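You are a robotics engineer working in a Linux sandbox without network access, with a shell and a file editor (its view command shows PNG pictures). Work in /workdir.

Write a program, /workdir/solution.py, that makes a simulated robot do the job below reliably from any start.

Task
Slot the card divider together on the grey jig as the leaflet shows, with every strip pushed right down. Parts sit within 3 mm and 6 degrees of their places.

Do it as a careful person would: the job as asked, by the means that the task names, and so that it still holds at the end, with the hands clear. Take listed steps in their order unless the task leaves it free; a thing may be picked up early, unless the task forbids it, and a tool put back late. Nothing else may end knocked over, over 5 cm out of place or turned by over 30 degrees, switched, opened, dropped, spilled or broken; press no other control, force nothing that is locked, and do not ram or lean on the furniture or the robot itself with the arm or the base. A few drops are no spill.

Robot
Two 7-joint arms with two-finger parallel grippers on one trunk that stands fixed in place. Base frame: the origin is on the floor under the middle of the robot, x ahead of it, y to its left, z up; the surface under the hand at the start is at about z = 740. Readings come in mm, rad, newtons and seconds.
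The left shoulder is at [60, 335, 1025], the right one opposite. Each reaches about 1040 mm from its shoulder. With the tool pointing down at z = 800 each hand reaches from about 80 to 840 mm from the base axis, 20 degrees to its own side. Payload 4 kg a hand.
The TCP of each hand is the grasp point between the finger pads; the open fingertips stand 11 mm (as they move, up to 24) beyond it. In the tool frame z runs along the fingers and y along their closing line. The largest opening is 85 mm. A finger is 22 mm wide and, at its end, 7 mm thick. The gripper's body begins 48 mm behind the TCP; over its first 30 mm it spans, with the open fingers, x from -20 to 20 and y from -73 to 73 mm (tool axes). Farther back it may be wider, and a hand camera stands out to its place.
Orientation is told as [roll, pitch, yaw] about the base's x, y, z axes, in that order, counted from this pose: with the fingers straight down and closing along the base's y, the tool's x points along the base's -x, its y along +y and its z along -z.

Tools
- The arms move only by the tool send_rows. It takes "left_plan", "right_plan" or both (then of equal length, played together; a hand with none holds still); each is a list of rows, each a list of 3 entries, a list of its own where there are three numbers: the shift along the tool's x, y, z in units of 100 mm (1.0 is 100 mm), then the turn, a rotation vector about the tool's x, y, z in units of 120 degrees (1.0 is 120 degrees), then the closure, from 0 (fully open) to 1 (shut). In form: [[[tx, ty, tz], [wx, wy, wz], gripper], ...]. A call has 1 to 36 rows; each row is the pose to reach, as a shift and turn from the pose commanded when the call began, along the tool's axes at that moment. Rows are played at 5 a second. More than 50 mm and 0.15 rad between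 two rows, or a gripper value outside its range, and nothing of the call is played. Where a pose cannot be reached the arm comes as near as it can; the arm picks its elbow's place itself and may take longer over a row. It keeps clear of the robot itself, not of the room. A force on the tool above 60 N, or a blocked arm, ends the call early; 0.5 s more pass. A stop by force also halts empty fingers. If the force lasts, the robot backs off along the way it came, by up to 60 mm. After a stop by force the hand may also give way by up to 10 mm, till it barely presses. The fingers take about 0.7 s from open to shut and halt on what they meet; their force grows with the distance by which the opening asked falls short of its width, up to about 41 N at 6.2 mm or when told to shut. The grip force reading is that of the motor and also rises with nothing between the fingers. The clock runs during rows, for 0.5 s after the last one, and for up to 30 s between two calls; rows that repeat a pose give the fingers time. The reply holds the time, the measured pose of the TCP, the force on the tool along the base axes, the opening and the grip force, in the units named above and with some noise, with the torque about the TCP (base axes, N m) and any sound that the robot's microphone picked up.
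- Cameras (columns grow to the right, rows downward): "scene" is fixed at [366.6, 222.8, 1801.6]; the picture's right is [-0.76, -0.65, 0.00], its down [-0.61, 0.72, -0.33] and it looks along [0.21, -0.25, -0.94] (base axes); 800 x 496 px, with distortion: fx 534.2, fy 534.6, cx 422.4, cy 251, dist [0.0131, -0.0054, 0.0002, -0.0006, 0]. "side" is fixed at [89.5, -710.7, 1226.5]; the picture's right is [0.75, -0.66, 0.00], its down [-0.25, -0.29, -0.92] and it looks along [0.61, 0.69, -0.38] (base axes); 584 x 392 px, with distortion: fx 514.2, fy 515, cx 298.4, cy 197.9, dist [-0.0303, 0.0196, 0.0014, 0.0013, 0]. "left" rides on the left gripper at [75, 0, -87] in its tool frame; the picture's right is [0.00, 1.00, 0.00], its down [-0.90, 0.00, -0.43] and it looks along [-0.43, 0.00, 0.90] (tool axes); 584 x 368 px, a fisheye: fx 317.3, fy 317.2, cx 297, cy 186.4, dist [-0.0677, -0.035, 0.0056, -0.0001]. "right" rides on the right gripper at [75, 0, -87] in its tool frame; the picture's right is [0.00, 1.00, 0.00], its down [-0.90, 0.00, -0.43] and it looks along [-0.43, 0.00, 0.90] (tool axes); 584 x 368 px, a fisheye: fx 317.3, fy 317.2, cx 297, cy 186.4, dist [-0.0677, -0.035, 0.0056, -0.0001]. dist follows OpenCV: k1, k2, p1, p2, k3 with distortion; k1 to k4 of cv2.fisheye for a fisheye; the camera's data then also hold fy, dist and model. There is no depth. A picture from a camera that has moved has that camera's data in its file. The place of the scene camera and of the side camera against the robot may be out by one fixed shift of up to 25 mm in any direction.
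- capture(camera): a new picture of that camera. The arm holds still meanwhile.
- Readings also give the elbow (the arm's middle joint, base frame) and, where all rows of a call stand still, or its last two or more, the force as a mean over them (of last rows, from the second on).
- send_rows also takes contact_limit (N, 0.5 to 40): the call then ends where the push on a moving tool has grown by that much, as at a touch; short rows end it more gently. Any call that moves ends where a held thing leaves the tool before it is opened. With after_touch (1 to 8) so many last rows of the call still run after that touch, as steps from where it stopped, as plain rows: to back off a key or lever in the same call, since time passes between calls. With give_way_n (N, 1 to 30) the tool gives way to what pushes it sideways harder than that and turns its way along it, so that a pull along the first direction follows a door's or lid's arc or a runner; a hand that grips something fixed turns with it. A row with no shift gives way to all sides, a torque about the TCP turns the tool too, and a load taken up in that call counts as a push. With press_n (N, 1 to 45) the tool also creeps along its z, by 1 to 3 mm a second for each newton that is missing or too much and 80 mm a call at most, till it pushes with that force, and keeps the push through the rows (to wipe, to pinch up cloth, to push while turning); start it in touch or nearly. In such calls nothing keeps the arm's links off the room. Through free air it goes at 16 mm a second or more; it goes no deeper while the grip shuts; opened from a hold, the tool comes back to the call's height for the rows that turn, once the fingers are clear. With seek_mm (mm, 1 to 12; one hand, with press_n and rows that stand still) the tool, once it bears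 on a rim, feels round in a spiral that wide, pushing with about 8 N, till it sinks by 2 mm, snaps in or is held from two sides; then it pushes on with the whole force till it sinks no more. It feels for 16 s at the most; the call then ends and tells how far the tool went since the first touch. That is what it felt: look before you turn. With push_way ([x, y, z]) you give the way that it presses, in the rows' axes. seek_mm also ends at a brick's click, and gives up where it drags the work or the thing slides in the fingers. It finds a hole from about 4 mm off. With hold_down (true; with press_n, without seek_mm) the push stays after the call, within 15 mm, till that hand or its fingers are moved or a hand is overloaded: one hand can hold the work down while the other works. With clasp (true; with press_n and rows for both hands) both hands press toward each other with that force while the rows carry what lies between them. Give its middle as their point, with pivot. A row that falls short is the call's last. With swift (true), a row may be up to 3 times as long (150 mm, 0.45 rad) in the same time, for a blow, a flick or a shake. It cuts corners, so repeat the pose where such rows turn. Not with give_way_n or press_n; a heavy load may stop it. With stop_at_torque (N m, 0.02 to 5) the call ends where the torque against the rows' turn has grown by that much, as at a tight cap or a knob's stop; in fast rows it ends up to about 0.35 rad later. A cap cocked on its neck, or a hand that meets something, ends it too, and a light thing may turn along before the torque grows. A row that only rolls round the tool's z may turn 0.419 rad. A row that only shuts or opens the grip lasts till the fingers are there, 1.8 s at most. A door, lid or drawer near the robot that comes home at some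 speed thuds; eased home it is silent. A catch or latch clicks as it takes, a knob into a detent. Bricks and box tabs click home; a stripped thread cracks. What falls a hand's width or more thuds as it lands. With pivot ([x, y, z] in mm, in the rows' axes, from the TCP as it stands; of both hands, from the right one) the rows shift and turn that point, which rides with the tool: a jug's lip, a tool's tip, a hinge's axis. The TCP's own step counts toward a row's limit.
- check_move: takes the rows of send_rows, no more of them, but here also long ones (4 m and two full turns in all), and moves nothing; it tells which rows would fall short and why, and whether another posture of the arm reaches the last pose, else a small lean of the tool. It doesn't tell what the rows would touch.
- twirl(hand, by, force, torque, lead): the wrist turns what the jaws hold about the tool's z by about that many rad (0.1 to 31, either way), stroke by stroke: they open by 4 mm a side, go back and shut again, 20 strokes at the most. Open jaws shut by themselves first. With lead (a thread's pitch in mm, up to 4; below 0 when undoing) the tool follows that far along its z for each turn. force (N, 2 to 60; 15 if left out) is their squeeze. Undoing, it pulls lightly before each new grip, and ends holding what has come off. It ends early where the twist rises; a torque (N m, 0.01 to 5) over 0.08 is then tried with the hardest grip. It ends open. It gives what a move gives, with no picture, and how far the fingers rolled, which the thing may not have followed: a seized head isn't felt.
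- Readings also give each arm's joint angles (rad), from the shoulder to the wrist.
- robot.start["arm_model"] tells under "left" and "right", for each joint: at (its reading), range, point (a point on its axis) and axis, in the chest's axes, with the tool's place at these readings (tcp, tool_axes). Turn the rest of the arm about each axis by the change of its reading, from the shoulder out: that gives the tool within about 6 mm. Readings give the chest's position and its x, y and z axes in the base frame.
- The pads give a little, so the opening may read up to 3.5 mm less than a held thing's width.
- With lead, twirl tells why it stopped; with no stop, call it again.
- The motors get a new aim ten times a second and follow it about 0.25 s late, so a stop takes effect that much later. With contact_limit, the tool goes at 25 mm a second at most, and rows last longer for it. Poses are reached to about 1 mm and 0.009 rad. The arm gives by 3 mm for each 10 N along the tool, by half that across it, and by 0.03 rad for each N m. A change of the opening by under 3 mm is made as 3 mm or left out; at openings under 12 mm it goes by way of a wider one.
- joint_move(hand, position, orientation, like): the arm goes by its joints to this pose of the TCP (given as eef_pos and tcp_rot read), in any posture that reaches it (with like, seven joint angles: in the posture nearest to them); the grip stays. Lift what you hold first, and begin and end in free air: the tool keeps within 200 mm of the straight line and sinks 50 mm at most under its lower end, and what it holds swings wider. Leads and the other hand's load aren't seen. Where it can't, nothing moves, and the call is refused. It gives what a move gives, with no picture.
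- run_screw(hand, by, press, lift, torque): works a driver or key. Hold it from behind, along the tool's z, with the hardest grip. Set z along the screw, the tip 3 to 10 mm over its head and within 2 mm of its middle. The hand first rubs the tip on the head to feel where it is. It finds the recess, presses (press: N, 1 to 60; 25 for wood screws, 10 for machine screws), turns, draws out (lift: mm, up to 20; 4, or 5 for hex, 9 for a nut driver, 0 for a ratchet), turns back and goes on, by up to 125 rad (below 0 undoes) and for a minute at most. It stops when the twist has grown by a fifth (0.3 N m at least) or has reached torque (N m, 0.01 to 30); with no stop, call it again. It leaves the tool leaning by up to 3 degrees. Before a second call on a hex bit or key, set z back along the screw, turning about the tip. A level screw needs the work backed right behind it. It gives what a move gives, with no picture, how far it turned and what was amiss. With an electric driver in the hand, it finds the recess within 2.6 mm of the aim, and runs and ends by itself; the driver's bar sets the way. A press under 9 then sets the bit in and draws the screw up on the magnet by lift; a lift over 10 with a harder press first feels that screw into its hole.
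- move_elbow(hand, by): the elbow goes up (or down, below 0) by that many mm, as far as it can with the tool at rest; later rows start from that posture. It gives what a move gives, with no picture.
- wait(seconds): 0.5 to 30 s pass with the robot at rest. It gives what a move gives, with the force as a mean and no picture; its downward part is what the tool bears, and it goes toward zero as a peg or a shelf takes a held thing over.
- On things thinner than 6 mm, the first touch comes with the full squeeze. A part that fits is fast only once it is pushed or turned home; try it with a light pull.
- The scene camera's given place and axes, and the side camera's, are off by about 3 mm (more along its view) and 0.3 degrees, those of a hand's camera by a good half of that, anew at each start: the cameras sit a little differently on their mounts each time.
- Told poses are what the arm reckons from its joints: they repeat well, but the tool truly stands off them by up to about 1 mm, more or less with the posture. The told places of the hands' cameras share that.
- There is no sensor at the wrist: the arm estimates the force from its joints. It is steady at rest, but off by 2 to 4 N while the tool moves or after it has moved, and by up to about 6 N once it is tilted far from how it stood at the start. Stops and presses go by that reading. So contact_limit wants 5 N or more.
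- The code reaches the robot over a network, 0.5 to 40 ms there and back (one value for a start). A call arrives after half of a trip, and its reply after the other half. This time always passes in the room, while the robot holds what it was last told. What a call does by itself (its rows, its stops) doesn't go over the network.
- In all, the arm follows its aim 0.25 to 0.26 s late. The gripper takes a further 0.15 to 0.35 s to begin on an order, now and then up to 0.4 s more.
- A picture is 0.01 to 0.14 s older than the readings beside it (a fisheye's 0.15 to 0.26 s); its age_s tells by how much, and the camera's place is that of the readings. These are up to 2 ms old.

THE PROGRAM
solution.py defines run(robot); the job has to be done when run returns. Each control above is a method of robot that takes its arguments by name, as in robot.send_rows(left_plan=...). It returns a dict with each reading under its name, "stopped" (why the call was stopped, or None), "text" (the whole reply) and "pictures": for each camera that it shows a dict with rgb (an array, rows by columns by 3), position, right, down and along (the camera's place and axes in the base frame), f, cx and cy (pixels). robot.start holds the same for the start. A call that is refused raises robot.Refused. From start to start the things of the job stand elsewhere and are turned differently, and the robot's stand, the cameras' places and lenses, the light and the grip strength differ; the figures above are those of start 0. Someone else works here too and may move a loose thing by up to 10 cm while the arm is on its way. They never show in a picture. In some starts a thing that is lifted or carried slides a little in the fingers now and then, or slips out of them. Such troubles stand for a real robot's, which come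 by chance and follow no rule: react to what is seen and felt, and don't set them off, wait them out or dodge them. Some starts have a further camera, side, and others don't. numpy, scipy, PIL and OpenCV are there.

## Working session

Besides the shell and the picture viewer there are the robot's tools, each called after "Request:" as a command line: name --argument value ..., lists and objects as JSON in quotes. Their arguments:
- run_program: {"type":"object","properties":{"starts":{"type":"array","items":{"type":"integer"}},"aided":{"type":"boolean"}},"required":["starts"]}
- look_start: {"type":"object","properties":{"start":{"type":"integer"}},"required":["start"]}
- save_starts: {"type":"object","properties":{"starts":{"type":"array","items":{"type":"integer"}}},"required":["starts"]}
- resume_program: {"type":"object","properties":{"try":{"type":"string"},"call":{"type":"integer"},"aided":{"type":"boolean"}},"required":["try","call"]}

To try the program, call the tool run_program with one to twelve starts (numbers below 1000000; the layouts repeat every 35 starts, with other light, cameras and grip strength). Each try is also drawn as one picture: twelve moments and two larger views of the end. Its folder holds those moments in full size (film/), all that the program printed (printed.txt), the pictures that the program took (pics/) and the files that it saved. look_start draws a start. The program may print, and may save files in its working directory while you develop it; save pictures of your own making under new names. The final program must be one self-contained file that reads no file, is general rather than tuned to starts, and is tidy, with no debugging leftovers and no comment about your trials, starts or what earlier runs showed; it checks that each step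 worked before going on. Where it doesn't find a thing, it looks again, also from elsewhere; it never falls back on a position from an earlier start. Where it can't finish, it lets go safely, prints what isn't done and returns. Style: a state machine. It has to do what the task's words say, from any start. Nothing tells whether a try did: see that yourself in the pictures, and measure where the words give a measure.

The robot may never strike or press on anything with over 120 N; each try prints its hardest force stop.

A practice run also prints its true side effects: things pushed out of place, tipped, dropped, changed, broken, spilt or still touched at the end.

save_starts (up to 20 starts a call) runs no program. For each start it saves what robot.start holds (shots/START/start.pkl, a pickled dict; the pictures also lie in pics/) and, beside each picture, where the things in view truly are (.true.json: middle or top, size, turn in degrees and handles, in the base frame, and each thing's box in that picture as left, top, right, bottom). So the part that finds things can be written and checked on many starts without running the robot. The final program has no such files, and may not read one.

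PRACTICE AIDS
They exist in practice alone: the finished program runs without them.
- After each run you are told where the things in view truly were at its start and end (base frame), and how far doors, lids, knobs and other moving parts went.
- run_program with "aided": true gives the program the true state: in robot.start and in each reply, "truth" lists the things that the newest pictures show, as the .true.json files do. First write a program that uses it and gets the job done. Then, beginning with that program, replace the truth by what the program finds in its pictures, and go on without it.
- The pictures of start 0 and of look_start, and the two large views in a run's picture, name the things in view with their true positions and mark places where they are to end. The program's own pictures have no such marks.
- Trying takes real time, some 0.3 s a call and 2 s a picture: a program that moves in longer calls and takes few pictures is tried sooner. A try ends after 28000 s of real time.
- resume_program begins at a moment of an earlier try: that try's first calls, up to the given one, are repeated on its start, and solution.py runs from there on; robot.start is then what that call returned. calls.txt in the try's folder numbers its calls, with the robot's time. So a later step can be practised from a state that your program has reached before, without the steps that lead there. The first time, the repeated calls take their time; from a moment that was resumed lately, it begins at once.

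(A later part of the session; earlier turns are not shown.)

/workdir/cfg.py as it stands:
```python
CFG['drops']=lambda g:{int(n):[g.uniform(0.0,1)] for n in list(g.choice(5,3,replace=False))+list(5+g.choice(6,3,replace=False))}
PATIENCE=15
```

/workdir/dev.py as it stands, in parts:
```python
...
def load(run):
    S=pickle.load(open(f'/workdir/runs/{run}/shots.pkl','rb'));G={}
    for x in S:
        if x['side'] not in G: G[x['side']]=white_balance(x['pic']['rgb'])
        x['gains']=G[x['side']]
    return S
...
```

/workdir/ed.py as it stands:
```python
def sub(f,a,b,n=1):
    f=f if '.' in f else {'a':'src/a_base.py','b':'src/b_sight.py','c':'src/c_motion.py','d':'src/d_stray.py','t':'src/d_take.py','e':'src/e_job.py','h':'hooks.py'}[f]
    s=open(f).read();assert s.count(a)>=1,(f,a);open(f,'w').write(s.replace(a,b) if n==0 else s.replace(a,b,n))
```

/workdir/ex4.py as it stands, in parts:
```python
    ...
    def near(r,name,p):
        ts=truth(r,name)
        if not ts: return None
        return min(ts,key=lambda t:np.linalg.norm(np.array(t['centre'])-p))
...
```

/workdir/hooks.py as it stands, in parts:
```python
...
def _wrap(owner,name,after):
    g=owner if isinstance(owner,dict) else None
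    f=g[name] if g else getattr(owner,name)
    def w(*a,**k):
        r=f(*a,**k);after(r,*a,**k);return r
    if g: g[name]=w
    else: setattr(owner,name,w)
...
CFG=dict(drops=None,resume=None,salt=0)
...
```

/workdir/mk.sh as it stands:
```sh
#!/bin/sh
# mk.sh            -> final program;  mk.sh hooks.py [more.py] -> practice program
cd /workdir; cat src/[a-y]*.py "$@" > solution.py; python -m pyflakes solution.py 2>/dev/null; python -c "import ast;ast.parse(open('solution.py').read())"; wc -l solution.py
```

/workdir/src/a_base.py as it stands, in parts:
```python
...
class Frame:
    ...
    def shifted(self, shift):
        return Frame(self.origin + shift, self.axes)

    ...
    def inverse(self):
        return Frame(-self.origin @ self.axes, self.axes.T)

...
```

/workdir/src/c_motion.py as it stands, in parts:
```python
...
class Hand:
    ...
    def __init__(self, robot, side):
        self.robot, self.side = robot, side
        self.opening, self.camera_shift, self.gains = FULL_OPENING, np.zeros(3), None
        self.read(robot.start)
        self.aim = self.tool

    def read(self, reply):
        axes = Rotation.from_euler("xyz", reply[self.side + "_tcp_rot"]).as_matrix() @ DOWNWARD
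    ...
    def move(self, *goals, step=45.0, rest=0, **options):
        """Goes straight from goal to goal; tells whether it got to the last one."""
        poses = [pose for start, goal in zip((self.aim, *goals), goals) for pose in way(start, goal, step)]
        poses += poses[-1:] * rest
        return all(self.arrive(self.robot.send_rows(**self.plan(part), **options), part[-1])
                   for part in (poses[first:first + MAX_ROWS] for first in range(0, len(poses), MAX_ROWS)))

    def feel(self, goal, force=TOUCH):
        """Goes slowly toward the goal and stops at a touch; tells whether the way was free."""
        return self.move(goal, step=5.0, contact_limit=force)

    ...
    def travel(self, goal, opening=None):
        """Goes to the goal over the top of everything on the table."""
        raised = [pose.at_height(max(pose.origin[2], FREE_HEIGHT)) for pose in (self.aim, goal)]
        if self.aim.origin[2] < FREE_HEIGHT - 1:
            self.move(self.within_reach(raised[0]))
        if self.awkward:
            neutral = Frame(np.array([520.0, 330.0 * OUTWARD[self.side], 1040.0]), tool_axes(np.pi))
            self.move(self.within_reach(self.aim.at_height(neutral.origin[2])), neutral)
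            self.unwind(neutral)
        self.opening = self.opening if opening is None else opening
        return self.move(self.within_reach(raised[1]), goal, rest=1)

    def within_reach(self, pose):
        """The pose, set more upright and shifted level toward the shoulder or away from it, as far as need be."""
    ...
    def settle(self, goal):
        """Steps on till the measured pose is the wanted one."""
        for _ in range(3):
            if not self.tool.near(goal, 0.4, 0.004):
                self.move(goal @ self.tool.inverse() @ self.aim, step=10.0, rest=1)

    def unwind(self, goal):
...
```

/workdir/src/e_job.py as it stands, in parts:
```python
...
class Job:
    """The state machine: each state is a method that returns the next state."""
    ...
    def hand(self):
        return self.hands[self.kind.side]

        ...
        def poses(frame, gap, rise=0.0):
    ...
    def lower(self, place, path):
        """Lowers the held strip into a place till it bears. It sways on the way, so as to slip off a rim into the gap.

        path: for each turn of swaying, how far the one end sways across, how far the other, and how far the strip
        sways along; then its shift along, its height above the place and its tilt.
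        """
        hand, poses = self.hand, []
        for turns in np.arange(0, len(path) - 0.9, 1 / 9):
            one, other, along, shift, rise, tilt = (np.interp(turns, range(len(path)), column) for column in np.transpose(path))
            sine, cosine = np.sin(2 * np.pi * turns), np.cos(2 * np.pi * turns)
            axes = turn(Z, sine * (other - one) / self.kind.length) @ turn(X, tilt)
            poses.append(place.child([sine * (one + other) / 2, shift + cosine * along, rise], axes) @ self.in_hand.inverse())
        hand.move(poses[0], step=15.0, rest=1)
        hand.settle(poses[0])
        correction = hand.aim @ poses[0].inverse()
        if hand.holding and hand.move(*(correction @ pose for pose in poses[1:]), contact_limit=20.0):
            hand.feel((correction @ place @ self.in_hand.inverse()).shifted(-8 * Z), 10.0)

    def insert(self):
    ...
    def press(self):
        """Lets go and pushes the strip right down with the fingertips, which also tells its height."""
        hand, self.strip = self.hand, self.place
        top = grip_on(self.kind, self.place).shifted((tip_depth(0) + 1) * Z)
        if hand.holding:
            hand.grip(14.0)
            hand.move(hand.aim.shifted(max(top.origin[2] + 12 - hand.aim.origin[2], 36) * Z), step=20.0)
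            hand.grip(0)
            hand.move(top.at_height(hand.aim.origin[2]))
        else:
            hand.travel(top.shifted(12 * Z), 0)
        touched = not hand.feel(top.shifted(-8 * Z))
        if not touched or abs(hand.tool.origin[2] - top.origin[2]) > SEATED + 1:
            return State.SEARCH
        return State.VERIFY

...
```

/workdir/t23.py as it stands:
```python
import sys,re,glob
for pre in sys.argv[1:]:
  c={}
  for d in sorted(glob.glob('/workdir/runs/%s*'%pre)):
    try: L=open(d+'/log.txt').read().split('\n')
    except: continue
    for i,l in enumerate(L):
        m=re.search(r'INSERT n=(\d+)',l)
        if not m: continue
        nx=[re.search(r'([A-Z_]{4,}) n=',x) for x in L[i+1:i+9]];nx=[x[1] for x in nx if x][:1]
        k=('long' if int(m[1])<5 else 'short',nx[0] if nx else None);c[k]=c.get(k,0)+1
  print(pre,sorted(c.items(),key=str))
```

Request:
run_program --starts '[437,438,439,440,441,442]' --aided true

```text
start 437: the program ran to its end; ended at 1838 s after 840 calls; force stops 0; side effects: none; picture: runs/049_start437/film.png
truly, at the start (base frame, mm): divider jig middle [628.0, 16.0, 763.0], turned -90.0 degrees; long divider strip middle [548.0, 364.0, 781.0], turned -96.0 degrees; long divider strip middle [586.0, 360.0, 781.0], turned -96.0 degrees; long divider strip middle [623.0, 357.0, 781.0], turned -96.0 degrees; long divider strip middle [661.0, 353.0, 781.0], turned -96.0 degrees; long divider strip middle [699.0, 349.0, 781.0], turned -96.0 degrees; short divider strip middle [533.0, -275.0, 781.0], turned -90.0 degrees; short divider strip middle [571.0, -275.0, 781.0], turned -90.0 degrees; short divider strip middle [609.0, -275.0, 781.0], turned -90.0 degrees; short divider strip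 middle [647.0, -275.0, 781.0], turned -90.0 degrees; short divider strip middle [685.0, -275.0, 781.0], turned -90.0 degrees; short divider strip middle [723.0, -275.0, 781.0], turned -90.0 degrees; short strip stand middle [628.0, -275.0, 755.0], turned -90.0 degrees; long strip stand middle [623.0, 357.0, 755.0], turned -96.0 degrees; divider leaflet middle [862.0, 76.0, 873.0], turned -89.0 degrees
truly, at the end (base frame, mm): divider jig middle [626.0, 16.0, 763.0], turned -89.0 degrees; long divider strip middle [702.0, 17.0, 795.0], turned -89.0 degrees; long divider strip middle [664.0, 16.0, 795.0], turned -89.0 degrees; long divider strip middle [626.0, 16.0, 795.0], turned -89.0 degrees; long divider strip middle [587.0, 15.0, 795.0], turned -89.0 degrees; long divider strip middle [549.0, 15.0, 795.0], turned -89.0 degrees; short divider strip middle [624.0, 111.0, 795.0], turned -179.0 degrees; short divider strip middle [626.0, -80.0, 795.0], turned 1.0 degrees; short divider strip middle [625.0, 73.0, 795.0], turned -179.0 degrees; short divider strip middle [625.0, 35.0, 795.0], turned -179.0 degrees; short divider strip middle [625.0, -3.0, 795.0], turned -179.0 degrees; short divider strip middle [626.0, -41.0, 795.0], turned -179.0 degrees; long strip stand middle [615.0, 357.0, 755.0], turned -94.0 degrees; short strip stand middle [618.0, -275.0, 755.0], turned -90.0 degrees
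A long strip has slipped out of the fingers.
A long strip has slipped out of the fingers.
A long strip has slipped out of the fingers.
A long strip has slipped out of the fingers.
A long strip has slipped out of the fingers.
A long strip has slipped out of the fingers.
A short strip has slipped out of the fingers.
A short strip has slipped out of the fingers.
A short strip has slipped out of the fingers.

start 438: the program ran to its end; ended at 1408 s after 657 calls; force stops 0; side effects: none; picture: runs/049_start438/film.png
truly, at the start (base frame, mm): divider jig middle [728.0, -84.0, 763.0], turned -90.0 degrees; long divider strip middle [650.0, 244.0, 781.0], turned -99.0 degrees; long divider strip middle [687.0, 237.0, 781.0], turned -99.0 degrees; long divider strip middle [725.0, 231.0, 781.0], turned -99.0 degrees; long divider strip middle [762.0, 225.0, 781.0], turned -99.0 degrees; long divider strip middle [800.0, 219.0, 781.0], turned -99.0 degrees; short divider strip middle [633.0, -375.0, 781.0], turned -90.0 degrees; short divider strip middle [671.0, -375.0, 781.0], turned -90.0 degrees; short divider strip middle [709.0, -375.0, 781.0], turned -90.0 degrees; short divider strip middle [747.0, -375.0, 781.0], turned -90.0 degrees; short divider strip middle [785.0, -375.0, 781.0], turned -90.0 degrees; short divider strip middle [823.0, -375.0, 781.0], turned -90.0 degrees; long strip stand middle [725.0, 231.0, 755.0], turned -99.0 degrees; short strip stand middle [728.0, -375.0, 755.0], turned -90.0 degrees
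truly, at the end (base frame, mm): divider jig middle [727.0, -85.0, 763.0], turned -90.0 degrees; long divider strip middle [803.0, -85.0, 795.0], turned -90.0 degrees; long divider strip middle [765.0, -85.0, 795.0], turned -90.0 degrees; long divider strip middle [727.0, -85.0, 795.0], turned -90.0 degrees; long divider strip middle [689.0, -85.0, 795.0], turned -90.0 degrees; long divider strip middle [650.0, -85.0, 795.0], turned -90.0 degrees; short divider strip middle [727.0, 10.0, 795.0], turned 180.0 degrees; short divider strip middle [727.0, -181.0, 795.0], turned 180.0 degrees; short divider strip middle [727.0, -28.0, 795.0], turned 180.0 degrees; short divider strip middle [727.0, -66.0, 795.0], turned 180.0 degrees; short divider strip middle [727.0, -104.0, 795.0], turned 180.0 degrees; short divider strip middle [727.0, -142.0, 795.0], turned 180.0 degrees; short strip stand middle [728.0, -374.0, 755.0], turned -90.0 degrees
A long strip has slipped out of the fingers.
A long strip has slipped out of the fingers.
A long strip has slipped out of the fingers.
A short strip has slipped out of the fingers.
A short strip has slipped out of the fingers.
A short strip has slipped out of the fingers.

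start 439: the program ran to its end; ended at 1301 s after 615 calls; force stops 0; side effects: none; picture: runs/049_start439/film.png
truly, at the start (base frame, mm): divider jig middle [678.0, 66.0, 763.0], turned -90.0 degrees; long divider strip middle [597.0, 401.0, 781.0], turned -93.0 degrees; long divider strip middle [635.0, 399.0, 781.0], turned -93.0 degrees; long divider strip middle [673.0, 397.0, 781.0], turned -93.0 degrees; long divider strip middle [710.0, 395.0, 781.0], turned -93.0 degrees; long divider strip middle [748.0, 392.0, 781.0], turned -93.0 degrees; short divider strip middle [583.0, -225.0, 781.0], turned -90.0 degrees; short divider strip middle [621.0, -225.0, 781.0], turned -90.0 degrees; short divider strip middle [659.0, -225.0, 781.0], turned -90.0 degrees; short divider strip middle [697.0, -225.0, 781.0], turned -90.0 degrees; short divider strip middle [735.0, -225.0, 781.0], turned -90.0 degrees; short divider strip middle [773.0, -225.0, 781.0], turned -90.0 degrees; long strip stand middle [673.0, 397.0, 755.0], turned -93.0 degrees; short strip stand middle [678.0, -225.0, 755.0], turned -90.0 degrees
truly, at the end (base frame, mm): divider jig middle [680.0, 67.0, 763.0], turned -90.0 degrees; long divider strip middle [756.0, 68.0, 795.0], turned -90.0 degrees; long divider strip middle [718.0, 68.0, 795.0], turned -90.0 degrees; long divider strip middle [680.0, 68.0, 795.0], turned -90.0 degrees; long divider strip middle [642.0, 67.0, 795.0], turned -90.0 degrees; long divider strip middle [604.0, 67.0, 795.0], turned -90.0 degrees; short divider strip middle [679.0, 163.0, 795.0], turned 0.0 degrees; short divider strip middle [680.0, -28.0, 795.0], turned -180.0 degrees; short divider strip middle [679.0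, 125.0, 795.0], turned -180.0 degrees; short divider strip middle [679.0, 87.0, 795.0], turned -180.0 degrees; short divider strip middle [679.0, 49.0, 795.0], turned 180.0 degrees; short divider strip middle [680.0, 11.0, 795.0], turned 180.0 degrees; long strip stand middle [662.0, 398.0, 755.0], turned -94.0 degrees; short strip stand middle [679.0, -225.0, 755.0], turned -90.0 degrees
A long strip has slipped out of the fingers.
A long strip has slipped out of the fingers.
A long strip has slipped out of the fingers.
A short strip has slipped out of the fingers.
A short strip has slipped out of the fingers.
A short strip has slipped out of the fingers.

start 440: the program ran to its end; ended at 1641 s after 767 calls; force stops 0; side effects: none; picture: runs/049_start440/film.png
truly, at the start (base frame, mm): divider jig middle [678.0, -84.0, 763.0], turned -90.0 degrees; long divider strip middle [605.0, 227.0, 781.0], turned -88.0 degrees; long divider strip middle [643.0, 228.0, 781.0], turned -88.0 degrees; long divider strip middle [681.0, 229.0, 781.0], turned -88.0 degrees; long divider strip middle [719.0, 231.0, 781.0], turned -88.0 degrees; long divider strip middle [757.0, 232.0, 781.0], turned -88.0 degrees; short divider strip middle [583.0, -375.0, 781.0], turned -90.0 degrees; short divider strip middle [621.0, -375.0, 781.0], turned -90.0 degrees; short divider strip middle [659.0, -375.0, 781.0], turned -90.0 degrees; short divider strip middle [697.0, -375.0, 781.0], turned -90.0 degrees; short divider strip middle [735.0, -375.0, 781.0], turned -90.0 degrees; short divider strip middle [773.0, -375.0, 781.0], turned -90.0 degrees; short strip stand middle [678.0, -375.0, 755.0], turned -90.0 degrees
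truly, at the end (base frame, mm): divider jig middle [675.0, -83.0, 763.0], turned -90.0 degrees; long divider strip middle [751.0, -83.0, 795.0], turned -90.0 degrees; long divider strip middle [713.0, -83.0, 795.0], turned -90.0 degrees; long divider strip middle [675.0, -83.0, 795.0], turned -90.0 degrees; long divider strip middle [637.0, -83.0, 795.0], turned -90.0 degrees; long divider strip middle [599.0, -83.0, 795.0], turned -90.0 degrees; short divider strip middle [675.0, 12.0, 795.0], turned -180.0 degrees; short divider strip middle [676.0, -179.0, 795.0], turned -180.0 degrees; short divider strip middle [674.0, -26.0, 795.0], turned -180.0 degrees; short divider strip middle [674.0, -65.0, 795.0], turned -180.0 degrees; short divider strip middle [675.0, -102.0, 795.0], turned 180.0 degrees; short divider strip middle [675.0, -140.0, 795.0], turned -180.0 degrees; short strip stand middle [677.0, -375.0, 755.0], turned -90.0 degrees; long strip stand middle [679.0, 229.0, 755.0], turned -89.0 degrees
A long strip has slipped out of the fingers.
A long strip has slipped out of the fingers.
A long strip has slipped out of the fingers.
A short strip has slipped out of the fingers.
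A short strip has slipped out of the fingers.
A short strip has slipped out of the fingers.

start 441: the program ran to its end; ended at 1199 s after 566 calls; force stops 0; side effects: none; picture: runs/049_start441/film.png
truly, at the start (base frame, mm): divider jig middle [678.0, -34.0, 763.0], turned -90.0 degrees; long divider strip middle [594.0, 305.0, 781.0], turned -95.0 degrees; long divider strip middle [632.0, 301.0, 781.0], turned -95.0 degrees; long divider strip middle [670.0, 298.0, 781.0], turned -95.0 degrees; long divider strip middle [707.0, 294.0, 781.0], turned -95.0 degrees; long divider strip middle [745.0, 291.0, 781.0], turned -95.0 degrees; short divider strip middle [583.0, -325.0, 781.0], turned -90.0 degrees; short divider strip middle [621.0, -325.0, 781.0], turned -90.0 degrees; short divider strip middle [659.0, -325.0, 781.0], turned -90.0 degrees; short divider strip middle [697.0, -325.0, 781.0], turned -90.0 degrees; short divider strip middle [735.0, -325.0, 781.0], turned -90.0 degrees; short divider strip middle [773.0, -325.0, 781.0], turned -90.0 degrees; short strip stand middle [678.0, -325.0, 755.0], turned -90.0 degrees; long strip stand middle [670.0, 298.0, 755.0], turned -95.0 degrees
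truly, at the end (base frame, mm): divider jig middle [678.0, -33.0, 763.0], turned -90.0 degrees; long divider strip middle [754.0, -33.0, 795.0], turned -90.0 degrees; long divider strip middle [716.0, -33.0, 795.0], turned -90.0 degrees; long divider strip middle [678.0, -33.0, 795.0], turned -90.0 degrees; long divider strip middle [640.0, -34.0, 795.0], turned -90.0 degrees; long divider strip middle [602.0, -34.0, 795.0], turned -90.0 degrees; short divider strip middle [677.0, 62.0, 795.0], turned -180.0 degrees; short divider strip middle [678.0, -129.0, 795.0], turned -180.0 degrees; short divider strip middle [677.0, 23.0, 795.0], turned -180.0 degrees; short divider strip middle [677.0, -15.0, 795.0], turned -180.0 degrees; short divider strip middle [678.0, -53.0, 795.0], turned -180.0 degrees; short divider strip middle [678.0, -91.0, 795.0], turned -180.0 degrees; long strip stand middle [660.0, 298.0, 755.0], turned -97.0 degrees; short strip stand middle [679.0, -323.0, 755.0], turned -90.0 degrees
A long strip has slipped out of the fingers.
A long strip has slipped out of the fingers.
A long strip has slipped out of the fingers.
A short strip has slipped out of the fingers.
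A short strip has slipped out of the fingers.
A short strip has slipped out of the fingers.

start 442: the program ran to its end; ended at 1652 s after 772 calls; force stops 0; side effects: none; picture: runs/049_start442/film.png
truly, at the start (base frame, mm): divider jig middle [678.0, -34.0, 763.0], turned -90.0 degrees; long divider strip middle [592.0, 294.0, 781.0], turned -93.0 degrees; long divider strip middle [630.0, 291.0, 781.0], turned -93.0 degrees; long divider strip middle [667.0, 289.0, 781.0], turned -93.0 degrees; long divider strip middle [705.0, 287.0, 781.0], turned -93.0 degrees; long divider strip middle [743.0, 285.0, 781.0], turned -93.0 degrees; short divider strip middle [583.0, -325.0, 781.0], turned -90.0 degrees; short divider strip middle [621.0, -325.0, 781.0], turned -90.0 degrees; short divider strip middle [659.0, -325.0, 781.0], turned -90.0 degrees; short divider strip middle [697.0, -325.0, 781.0], turned -90.0 degrees; short divider strip middle [735.0, -325.0, 781.0], turned -90.0 degrees; short divider strip middle [773.0, -325.0, 781.0], turned -90.0 degrees; long strip stand middle [667.0, 289.0, 755.0], turned -93.0 degrees; short strip stand middle [678.0, -325.0, 755.0], turned -90.0 degrees
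truly, at the end (base frame, mm): divider jig middle [678.0, -33.0, 763.0], turned -89.0 degrees; long divider strip middle [754.0, -31.0, 795.0], turned -89.0 degrees; long divider strip middle [716.0, -32.0, 795.0], turned -89.0 degrees; long divider strip middle [679.0, -32.0, 795.0], turned -89.0 degrees; long divider strip middle [640.0, -33.0, 795.0], turned -89.0 degrees; long divider strip middle [603.0, -33.0, 795.0], turned 91.0 degrees; short divider strip middle [677.0, 63.0, 795.0], turned -179.0 degrees; short divider strip middle [679.0, -128.0, 795.0], turned -179.0 degrees; short divider strip middle [677.0, 25.0, 795.0], turned -179.0 degrees; short divider strip middle [678.0, -13.0, 795.0], turned -179.0 degrees; short divider strip middle [678.0, -51.0, 795.0], turned -179.0 degrees; short divider strip middle [679.0, -89.0, 795.0], turned -180.0 degrees; short strip stand middle [679.0, -319.0, 755.0], turned -90.0 degrees; long strip stand middle [665.0, 289.0, 755.0], turned -94.0 degrees
A long strip has slipped out of the fingers.
A long strip does not sit right yet.
A long strip has slipped out of the fingers.
A long strip has slipped out of the fingers.
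A short strip has slipped out of the fingers.
A short strip has slipped out of the fingers.
A short strip has slipped out of the fingers.
```

```bash
cd /workdir; python sq.py 049 | grep -v -E "^ +[0-9]+ (sCJ)?npc!?(\(drop [0-9.]+\))?S\[[^]E]*\](TDnpciPv|npciPv|Pv|(T>S\[[^]E]*\])?[o=]+TDnpciPv)$|nB+$" | cut -c1-400; python t23.py 049
```

```text
049_start437 END todo 0 t 1837.8
   3 npc(drop 0.57)S[.92 z56 u12]TDnpc!S[.69 z41 u0]npc!S[.34 z4 u92]o=ooo=oTS[.24 z2 u91]o=oTDnpc!S[.92 z32 u1]TDnpciPv
049_start438 END todo 0 t 1408.3
049_start439 END todo 0 t 1300.5
   4 npc(drop 0.13)S[.77 z34 u90]TDDnpciPv
   8 npc(drop 0.14)S[.96 z33 u90]TDnS[.51 z41 u1]TDnpciPv
049_start440 END todo 0 t 1640.6
   1 npc(drop 0.34)S[.90 z34 u1]TDnpciPS[.52 z55 u0]PS[.78 z54 u1]PS[.79 z52 u1]PS[.79 z53 u1]PS[.52 z55 u0]PS[.80 z53 u1]PS[.79 z53 u1]PS[.79 z53 u0]Pv
   2 npc(drop 0.27)S[.43 z17 u117]T>S[.51 z5 u96]T>S[.70 z2 u92]o=ooo=o=oTDnpciPv
049_start441 END todo 0 t 1199.4
049_start442 END todo 0 t 1651.7
   0 sCJnpc(drop 0.58)S[.82 z77 u11]TDnpciDnS[.63 z38 u1]TDnpciPv
   4 npc(drop 0.20)S[.54 z18 u116]T>S[.52 z7 u97]T>S[.69 z3 u92]o=ooo=oTDnpciPv
   10 npc(drop 0.51)S[.66 z24 u84]TDnS[.70 z63 u1]TDnpciPv
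049 [(('long', 'PRESS'), 29), (('long', 'SET_DOWN'), 1), (('short', 'PRESS'), 34)]
```

```bash
cd /workdir; awk '/^NEXT_STRIP n=1 /{f=1} /^NEXT_STRIP n=2 /{f=0} f' runs/049_start440/log.txt | cut -c1-220 | head -90
```

```text
NEXT_STRIP n=1 t=187 cpu=14
    locate #25 (664.5 229.4 740.0 | 1.55) 0.67 true [666.0, 229.0, 755.0] yaw 2.0 tilt 0 z [740.0, 770.0]
    slide 1.0 0.57 (626.5 229.3 781.0 | 1.55) true [629.0, 228.0, 781.0] yaw 2.0 tilt 0 z [746.0, 816.0]
PICK n=1 t=190 cpu=15
CARRY n=1 t=197 cpu=15
  FORCED DROP 1 0.34 [544.7 140.4 884.6]
SEARCH n=1 t=199 cpu=15
    locate #27 (662.2 230.4 740.0 | 1.33) 0.69 true [663.0, 228.0, 755.0] yaw 1.0 tilt 0 z [740.0, 770.0]
    locate #28 (509.5 -81.8 739.8 | 0.19) 0.59 true [509.0, -83.0, 763.0] yaw 0.0 tilt 0 z [740.0, 786.0]
 0.15 -0.06 0.05 -0.06 0.17 0.07 -0.02 0.44 -0.02 0.04    strip #29-33 0.90 [545.1 197.5 773.5] yaw 1.8 pitch 0.6 up 1.0 | true [546.0, 197.0, 775.0] yaw 2 tilt 1 z [740.0, 810.0] mid [545. 140. 850.]
TAKE n=1 t=227 cpu=22
    pinch (array([  0., -10.,  40.]), 'op 17', 'tilt', array([ 1., -1.,  0.]), 'head 92')
    shut w 2.8
SET_DOWN n=1 t=244 cpu=23
    lowered dz -0.3
NEXT_STRIP n=1 t=262 cpu=23
    locate #34 (509.2 -82.1 738.8 | 0.14) 0.62 true [509.0, -83.0, 763.0] yaw 0.0 tilt 0 z [740.0, 786.0]
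    locate #35 (661.1 229.3 740.0 | 0.90) 0.69 true [662.0, 228.0, 755.0] yaw 1.0 tilt 0 z [740.0, 770.0]
    slide 0.0 0.67 (585.1 228.1 781.0 | 0.90) true [587.0, 228.0, 781.0] yaw 1.0 tilt 0 z [746.0, 816.0]
PICK n=1 t=268 cpu=24
CARRY n=1 t=276 cpu=24
    hold #37 m 1.00 sink 0.1 tilt 0.0 (547.1 -81.8 851.6 | 0.18) true [547.0, -81.0, 852.0] yaw 0.0 tilt 0 z [816.0, 888.0]
INSERT n=1 t=279 cpu=25
    lowered dz -0.7
    hold #38 m 1.00 sink -0.2 tilt 0.3 (546.7 -83.1 794.6 | 0.01) true [547.0, -83.0, 795.0] yaw 0.0 tilt 0 z [760.0, 830.0]
PRESS n=1 t=300 cpu=26
SEARCH n=1 t=308 cpu=26
    locate #39 (660.0 229.6 740.0 | 0.69) 0.70 true [661.0, 228.0, 755.0] yaw 1.0 tilt 0 z [740.0, 770.0]
    locate #40 (509.2 -82.0 739.8 | 0.12) 0.58 true [509.0, -83.0, 763.0] yaw 0.0 tilt 0 z [740.0, 786.0]
 0.52 -0.07 0.61 0.67 -0.26    strip #41-45 0.52 [547.2 -81.9 795. ] yaw 0.1 pitch 0.0 up 0.0 | true [547.0, -83.0, 795.0] yaw 0 tilt 0 z [760.0, 830.0] mid [547. -82. 795.]
PRESS n=1 t=337 cpu=28
SEARCH n=1 t=343 cpu=28
    locate #46 (660.4 229.4 739.5 | 0.86) 0.70 true [661.0, 228.0, 755.0] yaw 1.0 tilt 0 z [740.0, 770.0]
    locate #47 (508.5 -81.5 739.2 | 0.11) 0.56 true [509.0, -83.0, 763.0] yaw 0.0 tilt 0 z [740.0, 786.0]
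 0.46 0.03 0.57 0.67 0.24 0.25 -0.06 0.02 0.06 -0.04 0.00 0.03 0.06 0.05 0.06 -0.04 0.11    vac #49 3.68
 0.00    vac #50 3.34
 0.00 0.00    strip #48-52 0.78 [546.7 -83.1 793.5] yaw 180.0 pitch -0.2 up 0.6 | true [547.0, -83.0, 795.0] yaw 0 tilt 0 z [760.0, 830.0] mid [547. -82. 795.]
PRESS n=1 t=372 cpu=36
SEARCH n=1 t=385 cpu=36
    locate #53 (660.4 229.4 740.0 | 0.86) 0.69 true [661.0, 228.0, 755.0] yaw 1.0 tilt 0 z [740.0, 770.0]
    locate #54 (509.2 -81.5 739.8 | 0.21) 0.57 true [509.0, -83.0, 763.0] yaw 0.0 tilt 0 z [740.0, 786.0]
 0.47 -0.04 0.65 0.66 -0.81 0.23 -0.01 0.05 0.06 -0.04 0.00 0.06 0.06 0.06 0.05 0.32 0.02    vac #56 3.49
 0.00    vac #57 3.37
 0.00 0.00    strip #55-59 0.79 [546.5 -83.  792.3] yaw 180.0 pitch 0.1 up 0.7 | true [547.0, -83.0, 795.0] yaw 0 tilt 0 z [760.0, 830.0] mid [547. -81. 795.]
PRESS n=1 t=414 cpu=45
SEARCH n=1 t=426 cpu=45
    locate #60 (660.7 229.6 740.0 | 0.69) 0.70 true [661.0, 228.0, 755.0] yaw 1.0 tilt 0 z [740.0, 770.0]
    locate #61 (509.2 -81.3 739.8 | -0.01) 0.58 true [509.0, -83.0, 763.0] yaw 0.0 tilt 0 z [740.0, 786.0]
 0.42 0.02 0.63 0.64 -0.57 0.17 -0.03 -0.02 0.08 0.16 0.00 -0.01 0.08 0.06 0.04 0.26 0.24    vac #63 3.51
 0.00    vac #64 3.23
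 0.00 0.00    strip #62-66 0.79 [546.6 -83.4 793.2] yaw 179.9 pitch -0.3 up 0.7 | true [547.0, -83.0, 795.0] yaw 0 tilt 0 z [760.0, 830.0] mid [547. -81. 795.]
PRESS n=1 t=455 cpu=53
SEARCH n=1 t=468 cpu=53
    locate #67 (660.0 229.6 740.0 | 0.69) 0.70 true [661.0, 228.0, 755.0] yaw 1.0 tilt 0 z [740.0, 770.0]
    locate #68 (509.2 -81.1 739.2 | 0.13) 0.56 true [509.0, -83.0, 763.0] yaw 0.0 tilt 0 z [740.0, 786.0]
 0.52 -0.01 0.66 0.64 -0.14    strip #69-73 0.52 [547.2 -81.1 795. ] yaw 0.1 pitch 0.0 up 0.0 | true [547.0, -83.0, 795.0] yaw 0 tilt 1 z [760.0, 830.0] mid [547. -81. 795.]
PRESS n=1 t=496 cpu=55
SEARCH n=1 t=502 cpu=55
    locate #74 (660.7 229.6 740.0 | 0.69) 0.71 true [661.0, 228.0, 755.0] yaw 1.0 tilt 0 z [740.0, 770.0]
    locate #75 (509.6 -81.5 738.8 | 0.06) 0.55 true [509.0, -83.0, 763.0] yaw 0.0 tilt 0 z [740.0, 786.0]
 0.20 -0.04 0.61 0.66 -0.63 0.20 0.03 -0.01 0.10 -0.02 0.00 0.03 0.08 0.09 0.05 0.54 0.09    vac #77 3.47
 0.00    vac #78 3.21
 0.00 0.00    strip #76-80 0.80 [546.2 -83.6 792.8] yaw -0.1 pitch -0.4 up 0.7 | true [547.0, -83.0, 795.0] yaw 0 tilt 0 z [760.0, 830.0] mid [547. -81. 795.]
PRESS n=1 t=531 cpu=64
SEARCH n=1 t=543 cpu=64
    locate #81 (660.7 229.6 740.0 | 0.69) 0.69 true [661.0, 228.0, 755.0] yaw 1.0 tilt 0 z [740.0, 770.0]
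    locate #82 (509.2 -82.0 739.0 | 0.21) 0.55 true [509.0, -83.0, 763.0] yaw 0.0 tilt 0 z [740.0, 786.0]
 0.48 -0.05 0.63 0.64 -0.34 0.07 0.06 0.04 0.03 -0.04 0.00 0.04 0.04 0.01 0.04 0.25 0.08    vac #84 3.59
 0.00    vac #85 3.36
 0.00 0.00    strip #83-87 0.79 [546.8 -83.2 792.9] yaw -0.1 pitch 0.4 up 0.9 | true [547.0, -83.0, 795.0] yaw 0 tilt 0 z [760.0, 830.0] mid [548. -81. 795.]
PRESS n=1 t=572 cpu=72
SEARCH n=1 t=584 cpu=72
    locate #88 (660.7 229.6 740.0 | 0.69) 0.70 true [661.0, 228.0, 755.0] yaw 1.0 tilt 0 z [740.0, 770.0]
    locate #89 (509.2 -81.3 739.2 | 0.18) 0.55 true [509.0, -83.0, 763.0] yaw 0.0 tilt 0 z [740.0, 786.0]
 [unw l] 0.46 0.03 0.62 0.66 -0.37 0.26 0.06 0.02 0.09 0.18 0.00 0.03 0.07 0.07 0.04 0.07 0.18    vac #91 3.67
 0.00    vac #92 3.27
 0.00 0.00    strip #90-94 0.79 [546.9 -83.5 793.1] yaw -0.1 pitch 0.2 up 0.5 | true [547.0, -83.0, 795.0] yaw 0 tilt 0 z [760.0, 830.0] mid [547. -82. 795.]
PRESS n=1 t=621 cpu=81
VERIFY n=1 t=634 cpu=81
    locate #95 (508.3 -82.1 738.0 | 0.07) 0.58 true [509.0, -83.0, 763.0] yaw 0.0 tilt 0 z [740.0, 786.0]
```

```bash
cd /workdir; ls runs/049_start440 runs/049_start440/* | head -30; awk '$0 ~ /^ *[0-9]+/' runs/049_start440/calls.txt | sed -n 110,175p | cut -c1-330
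```

```text
runs/049_start440/calls.txt
runs/049_start440/film.png
runs/049_start440/log.txt
runs/049_start440/printed.txt
runs/049_start440/shots.pkl
runs/049_start440/snaps.pkl
runs/049_start440/solution.py

runs/049_start440:
calls.txt
film
film.png
log.txt
pics
printed.txt
shots.pkl
snaps.pkl
solution.py

runs/049_start440/film:
00_0s.png
01_60s.png
02_103s.png
03_167s.png
04_237s.png
05_384s.png
06_542s.png
07_793s.png
08_938s.png
09_1156s.png
110 239.3 s send_rows
111 241.5 s send_rows
112 243.8 s send_rows
113 245.1 s send_rows
114 246.3 s send_rows
115 247.2 s send_rows
116 248.1 s send_rows
117 249.1 s send_rows
118 256.8 s send_rows
119 258.6 s send_rows
120 260.5 s send_rows
121 262.1 s send_rows
122 263.1 s send_rows
123 265.5 s send_rows
124 265.5 s capture
125 268.5 s send_rows
126 268.5 s capture
127 271.3 s send_rows
128 273.4 s send_rows
129 275.6 s send_rows
130 275.6 s capture
131 278.7 s send_rows
132 278.7 s capture
133 280.5 s send_rows
134 281.4 s send_rows
135 282.4 s send_rows
136 283.3 s send_rows
137 291.1 s send_rows
138 298.8 s send_rows
139 300.1 s send_rows
140 300.2 s capture
141 303.1 s send_rows
142 304.2 s send_rows
143 306.2 s send_rows
144 307.1 s send_rows
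145 308.4 s send_rows
146 310.9 s send_rows
147 311.9 s send_rows
148 315.8 s send_rows
149 315.9 s capture
150 319.0 s send_rows
151 319.1 s capture
152 323.8 s send_rows
153 323.8 s capture
154 326.8 s send_rows
155 326.8 s capture
156 330.0 s send_rows
157 330.0 s capture
158 333.0 s send_rows
159 333.0 s capture
160 337.2 s send_rows
161 337.2 s capture
162 342.0 s send_rows
163 343.4 s send_rows
164 345.9 s send_rows
165 347.0 s send_rows
166 350.9 s send_rows
167 350.9 s capture
168 354.1 s send_rows
169 354.1 s capture
170 358.9 s send_rows
171 359.0 s capture
172 361.9 s send_rows
173 362.0 s capture
174 365.1 s send_rows
175 365.2 s capture
```

```bash
cd /workdir; cat x12.py; cat > x13.py <<'E'
CFG['resume']='049_start440'
def _arr2(r,h,reply,goal):
    print(_G['state'],reply['time_s'],reply['stopped'],h.tool.origin,'goal',goal.origin,np.array(reply[h.side+'_contact_force']),h.width,np.array(reply[h.side+'_joint angles']))
_wrap(Hand,'arrive',_arr2)
def _stop(j): raise Stop
Job.search=Job.verify=_stop
_r2=run
def run(robot):
    try:_r2(robot)
    except Stop: pass
E
./mk.sh hooks.py x13.py
```

```text
CFG['resume']='047_start429'
_v=Job.verify
def _ver(j): raise Stop
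Job.verify=_ver
_jr0=Job.run
def _jr1(j):
    try: _jr0(j)
    except Stop: pass
Job.run=_jr1
1595 solution.py
```

Request:
resume_program --try "049_start440" --call 140 --aided true

```text
start 440: the program ran to its end; ended at 308 s after 5 calls; force stops 0; side effects: dv long2 is still touched; picture: runs/050_start440/film.png
truly, at the start (base frame, mm): divider jig middle [678.0, -84.0, 763.0], turned -90.0 degrees; long divider strip middle [605.0, 227.0, 781.0], turned -88.0 degrees; long divider strip middle [643.0, 228.0, 781.0], turned -88.0 degrees; long divider strip middle [681.0, 229.0, 781.0], turned -88.0 degrees; long divider strip middle [719.0, 231.0, 781.0], turned -88.0 degrees; long divider strip middle [757.0, 232.0, 781.0], turned -88.0 degrees; short divider strip middle [583.0, -375.0, 781.0], turned -90.0 degrees; short divider strip middle [621.0, -375.0, 781.0], turned -90.0 degrees; short divider strip middle [659.0, -375.0, 781.0], turned -90.0 degrees; short divider strip middle [697.0, -375.0, 781.0], turned -90.0 degrees; short divider strip middle [735.0, -375.0, 781.0], turned -90.0 degrees; short divider strip middle [773.0, -375.0, 781.0], turned -90.0 degrees; short strip stand middle [678.0, -375.0, 755.0], turned -90.0 degrees
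truly, at the end (base frame, mm): divider jig middle [509.0, -83.0, 763.0], turned -90.0 degrees; long divider strip middle [584.0, -83.0, 795.0], turned -90.0 degrees; long divider strip middle [547.0, -83.0, 795.0], turned -90.0 degrees; long divider strip middle [662.0, 228.0, 781.0], turned -89.0 degrees; long divider strip middle [699.0, 229.0, 781.0], turned -89.0 degrees; long divider strip middle [737.0, 229.0, 781.0], turned -89.0 degrees; short divider strip middle [583.0, -375.0, 781.0], turned -90.0 degrees; short divider strip middle [621.0, -375.0, 781.0], turned -90.0 degrees; short divider strip middle [659.0, -375.0, 781.0], turned -90.0 degrees; short divider strip middle [697.0, -375.0, 781.0], turned -90.0 degrees; short divider strip middle [735.0, -375.0, 781.0], turned -90.0 degrees; short divider strip middle [773.0, -375.0, 781.0], turned -90.0 degrees; short strip stand middle [678.0, -375.0, 755.0], turned -90.0 degrees; long strip stand middle [661.0, 228.0, 755.0], turned -89.0 degrees; divider leaflet middle [935.0, -62.0, 873.0], turned -90.0 degrees
press 302.4 None [547.  -82.1 828.4] goal [546.9  -81.36 818.39] [ 0.5 -0.8 -0.3] 14.0 [ 0.51  1.03 -0.49  0.98  0.44  1.22  0.63]
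press 303.5 None [546.8 -80.1 868.7] goal [546.9  -81.36 866.24] [ 0.4 -1.1 -1.6] 14.0 [ 0.51  0.98 -0.5   0.94  0.42  1.3   0.65]
press 305.4 None [546.9 -80.2 869. ] goal [546.9  -81.36 866.24] [ 0.5 -1.5 -1.1] 0.0 [ 0.51  0.98 -0.5   0.94  0.42  1.3   0.65]
press 306.2 None [546.9 -80.8 869.2] goal [547.21 -81.99 866.24] [-1.  -1.  -0.2] 0.0 [ 0.5   0.98 -0.5   0.95  0.42  1.29  0.65]
press 307.5 None [547.9 -81.5 853.5] goal [547.21 -81.99 846.24] [-0.2 -0.3  5.7] 0.0 [ 0.5   1.   -0.49  0.96  0.43  1.25  0.65]
CRASH
```

```bash
cd /workdir; cat > t26.py <<'E'
import pickle,glob,sys,numpy as np
np.set_printoptions(precision=1,suppress=True,linewidth=200)
def get(d,key):
    for a,b in d[1]:
        if a[1]==key: return b
rows=[]
for pre in sys.argv[1:]:
  for r in sorted(glob.glob('runs/%s*'%pre)):
    try: sn=pickle.load(open(r+'/snaps.pkl','rb'))
    except Exception: continue
    for s in sn:
        if s['state'] in('pick','take','slide_out'):
            n=11-len(get(s['job'],'to_do')[1]);side='left' if n<5 else 'right'
            h=s['hands'][side];d=get(h,'tool')[1]-get(h,'aim')[1]
            rows.append((np.linalg.norm(d),r[5:],s['state'],n,s['t'],d))
D=np.array([x[5] for x in rows]);print(len(D),'mean',D.mean(0),'sd',D.std(0),'pct',np.percentile([x[0] for x in rows],[50,75,90,97,99,100]))
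for x in sorted(rows,key=lambda x:-x[0])[:14]: print('%.1f'%x[0],*x[1:])
E
python t26.py 049 044 040
```

```text
656 mean [-0.3 -0.1 -0.9] sd [0.8 0.6 1.7] pct [1.2 2.1 4.  5.  5.6 6.4]
6.4 040_start417 slide_out 4 883.1 [-0.  -0.1 -6.4]
5.8 044_start426 slide_out 6 766.2 [-0.2 -0.  -5.8]
5.7 044_start422 take 6 1748.8 [-0.   0.5 -5.7]
5.7 049_start441 slide_out 2 351.7 [ 0.2  0.8 -5.6]
5.7 044_start426 slide_out 6 829.6 [-1.3  0.1 -5.5]
5.6 049_start438 slide_out 2 261.5 [-0.3 -0.2 -5.6]
5.6 044_start426 take 6 834.5 [-1.2 -0.3 -5.5]
5.5 044_start422 slide_out 6 1743.6 [ 0.2  0.1 -5.5]
5.5 044_start425 slide_out 3 499.8 [-0.5 -0.6 -5.4]
5.4 044_start424 slide_out 8 1681.9 [-0.2  0.1 -5.4]
5.3 049_start437 slide_out 3 653.6 [-0.3 -0.7 -5.2]
5.3 044_start426 slide_out 6 816.1 [ 1.1  0.2 -5.1]
5.3 049_start440 slide_out 2 819.8 [-0.4 -1.  -5.1]
5.2 049_start442 slide_out 6 1016.1 [ 0.2  0.9 -5.1]
```

```bash
cd /workdir; cat > e.py <<'E'
from ed import sub
sub('c','''            self.move(self.within_reach(raised[0]))
        if self.awkward:''','''            self.move(self.within_reach(raised[0]), rest=1)
        if not self.tool.near(self.aim, 1.5, 0.015):
            self.aim = self.tool  # A press or a stop has shifted the arm's own aim.
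        if self.awkward:''')
sub('c','''                self.move(goal @ self.tool.inverse() @ self.aim, step=10.0, rest=1)
''','''                self.aim = self.tool
                self.move(goal, step=10.0, rest=1)
''')
sub('e','''        correction = hand.aim @ poses[0].inverse()
        if hand.holding and hand.move(*(correction @ pose for pose in poses[1:]), contact_limit=20.0):
            hand.feel((correction @ place @ self.in_hand.inverse()).shifted(-8 * Z), 10.0)
''','''        if hand.holding and hand.move(*poses[1:], contact_limit=20.0):
            hand.feel((place @ self.in_hand.inverse()).shifted(-8 * Z), 10.0)
''')
sub('e','''        touched = not hand.feel(top.shifted(-8 * Z))
''','''        touched = not hand.feel(top.shifted(-13 * Z))
''')
E
python e.py; grep -n "settle" src/*.py; cat > t27.py <<'E'
import pickle,glob,sys,numpy as np
np.set_printoptions(precision=1,suppress=True,linewidth=200)
def get(d,key):
    for a,b in d[1]:
        if a[1]==key: return b
rows=[]
for pre in sys.argv[1:]:
  for r in sorted(glob.glob('runs/%s*'%pre)):
    try: sn=pickle.load(open(r+'/snaps.pkl','rb'))
    except Exception: continue
    for s,s2 in zip(sn,sn[1:]):
        if s['state']=='press':
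            n=11-len(get(s['job'],'to_do')[1]);side='left' if n<5 else 'right'
            h=s2['hands'][side];z=get(h,'tool')[1][2];a=get(h,'aim')[1][2]
            h=s['hands'][side];z0=get(h,'tool')[1][2];a0=get(h,'aim')[1][2]
            rows.append((z-854.24,r[5:],s2['state'],n,s['t'],a-854.24,z0-a0))
print(len(rows),np.percentile([x[0] for x in rows],[0,1,10,50,90,99,100]))
print('not stopped before',sum(x[6]>3 for x in rows))
for x in rows:
    if x[2]!='verify' or x[6]>3: print('%.1f'%x[0],*x[1:5],'%.1f %.1f'%x[5:])
E
python t27.py 049 044 040 | head -40
```

```text
src/c_motion.py:86:    def settle(self, goal):
src/e_job.py:293:        hand.settle(poses[0])
220 [-1.3 -1.1 -0.8 -0.4  0.1  0.6  1. ]
not stopped before 4
-0.8 049_start440 search 1 300.1 -8.0 9.7
-0.7 049_start440 search 1 337.2 -8.0 2.6
-0.9 049_start440 search 1 372.3 -8.0 3.0
-0.9 049_start440 search 1 413.6 -8.0 2.8
-0.8 049_start440 search 1 455.1 -8.0 3.1
-0.8 049_start440 search 1 496.0 -8.0 2.4
-0.9 049_start440 search 1 531.0 -8.0 2.9
-1.0 049_start440 search 1 572.2 -8.0 2.8
-0.5 044_start425 verify 1 257.8 -0.5 9.3
```

```bash
cd /workdir; awk '/^NEXT_STRIP n=3 /{f=1} /^NEXT_STRIP n=4 /{f=0} f' runs/049_start437/log.txt | grep -v -E "locate|slide |lowered" | sed -E 's/^( -?[0-9]\.[0-9]+)+//' | cut -c1-200 | head -70
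```

```text
NEXT_STRIP n=3 t=440 cpu=58
PICK n=3 t=443 cpu=58
CARRY n=3 t=450 cpu=59
  FORCED DROP 3 0.57 [426.7 182.7 880.5]
SEARCH n=3 t=453 cpu=59
    strip #49-53 0.92 [426.1 265.7 795.5] yaw 176.9 pitch 11.5 up 11.5 | true [427.0, 265.0, 799.0] yaw -3 tilt 11 z [740.0, 859.0] mid [427. 183. 848.]
TAKE n=3 t=478 cpu=65
    pinch (array([ 0., 10., 40.]), 'op 17', 'tilt', array([-12.,  -0.,   0.]), 'head 267')
    shut w 2.8
SET_DOWN n=3 t=492 cpu=65
NEXT_STRIP n=3 t=511 cpu=65
PICK n=3 t=521 cpu=66
 [unw l]CARRY n=3 t=536 cpu=66
    stop l  the held thing left the tool; the commanded  at [479.  359.4 867.2] goal [429.43  14.   883.2 ] F [-0.5 -1.   0.4] w 0.0
SEARCH n=3 t=537 cpu=66
    strip #59-63 0.69 [542.6 362.7 781. ] yaw -4.6 pitch 0.0 up 0.0 | true [543.0, 362.0, 781.0] yaw -5 tilt 0 z [746.0, 816.0] mid [479. 360. 833.]
NEXT_STRIP n=3 t=564 cpu=69
PICK n=3 t=583 cpu=70
CARRY n=3 t=590 cpu=70
    stop l  the held thing left the tool; the commanded  at [431.5 362.5 867.1] goal [428.92  13.02 883.2 ] F [ 0.2 -1.  -0.1] w 0.0
SEARCH n=3 t=591 cpu=70
    strip #69-73 1.34 [480.9 363.9 743.5] yaw 175.5 pitch -0.3 up 92.1 | true [480.0, 364.0, 741.0] yaw -5 tilt 90 z [740.0, 743.0] mid [432. 363. 833.]
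SLIDE_OUT n=3 t=618 cpu=77
 [unw l]    corner #74 (246.3 581.3 740.0 | 137.15) guess (233.6 596.2 740.0 | 135.00)
    drag [-0.  0.  0.] [-113.   23.    0.] press
SLIDE_OUT n=3 t=654 cpu=82
SLIDE_OUT n=3 t=671 cpu=83
SLIDE_OUT n=3 t=684 cpu=84
    drag [-0.  0.  0.] [-82. 191.   0.] press
SLIDE_OUT n=3 t=706 cpu=90
TAKE n=3 t=710 cpu=92
    pinch (array([-7., 67., 36.]), 'op 28', 'tilt', array([-60.,  -1.,   0.]), 'head 181')
    shut w 0.0
SEARCH n=3 t=723 cpu=95
 [unw l]    strip #82-86 1.24 [363.3 507.2 741.9] yaw 91.6 pitch -0.0 up 90.7 | true [363.0, 507.0, 741.0] yaw -89 tilt 90 z [740.0, 743.0] mid [298. 570. 742.]
SLIDE_OUT n=3 t=762 cpu=101
    drag [-0.  0.  0.] [-70.  71.   0.] press
SLIDE_OUT n=3 t=787 cpu=106
TAKE n=3 t=792 cpu=107
    pinch (array([ -7., 104.,  36.]), 'op 28', 'tilt', array([-60.,  -1.,   0.]), 'head 181')
    shut w 12.7
SET_DOWN n=3 t=804 cpu=109
NEXT_STRIP n=3 t=827 cpu=109
PICK n=3 t=837 cpu=111
CARRY n=3 t=844 cpu=111
    stop l  the held thing left the tool; the commanded  at [429.7 187.1 882.7] goal [428.92  13.23 882.1 ] F [-0.7 -0.6 -0.4] w 0.0
SEARCH n=3 t=847 cpu=111
    strip #94-98 0.92 [427.3 299.5 772.2] yaw -3.3 pitch 0.1 up 1.4 | true [428.0, 298.0, 775.0] yaw -3 tilt 0 z [740.0, 810.0] mid [430. 187. 850.]
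TAKE n=3 t=873 cpu=118
    pinch (array([ 0., 10., 40.]), 'op 17', 'tilt', array([ 0., -1.,  0.]), 'head 267')
    shut w 2.8
SET_DOWN n=3 t=886 cpu=118
NEXT_STRIP n=3 t=904 cpu=118
PICK n=3 t=914 cpu=119
 [unw l]CARRY n=3 t=929 cpu=119
    hold #102 m 1.00 sink -0.1 tilt 0.0 (428.4 12.6 849.0 | 1.10) true [428.0, 12.0, 849.0] yaw 1.0 tilt 0 z [814.0, 884.0]
INSERT n=3 t=933 cpu=120
    hold #103 m 1.00 sink 0.3 tilt 0.2 (428.5 13.9 794.7 | 0.99) true [428.0, 14.0, 795.0] yaw 1.0 tilt 0 z [760.0, 830.0]
PRESS n=3 t=955 cpu=120
VERIFY n=3 t=962 cpu=120
```

```bash
cd /workdir; ./mk.sh hooks.py cfg.py
```

```text
1589 solution.py
```

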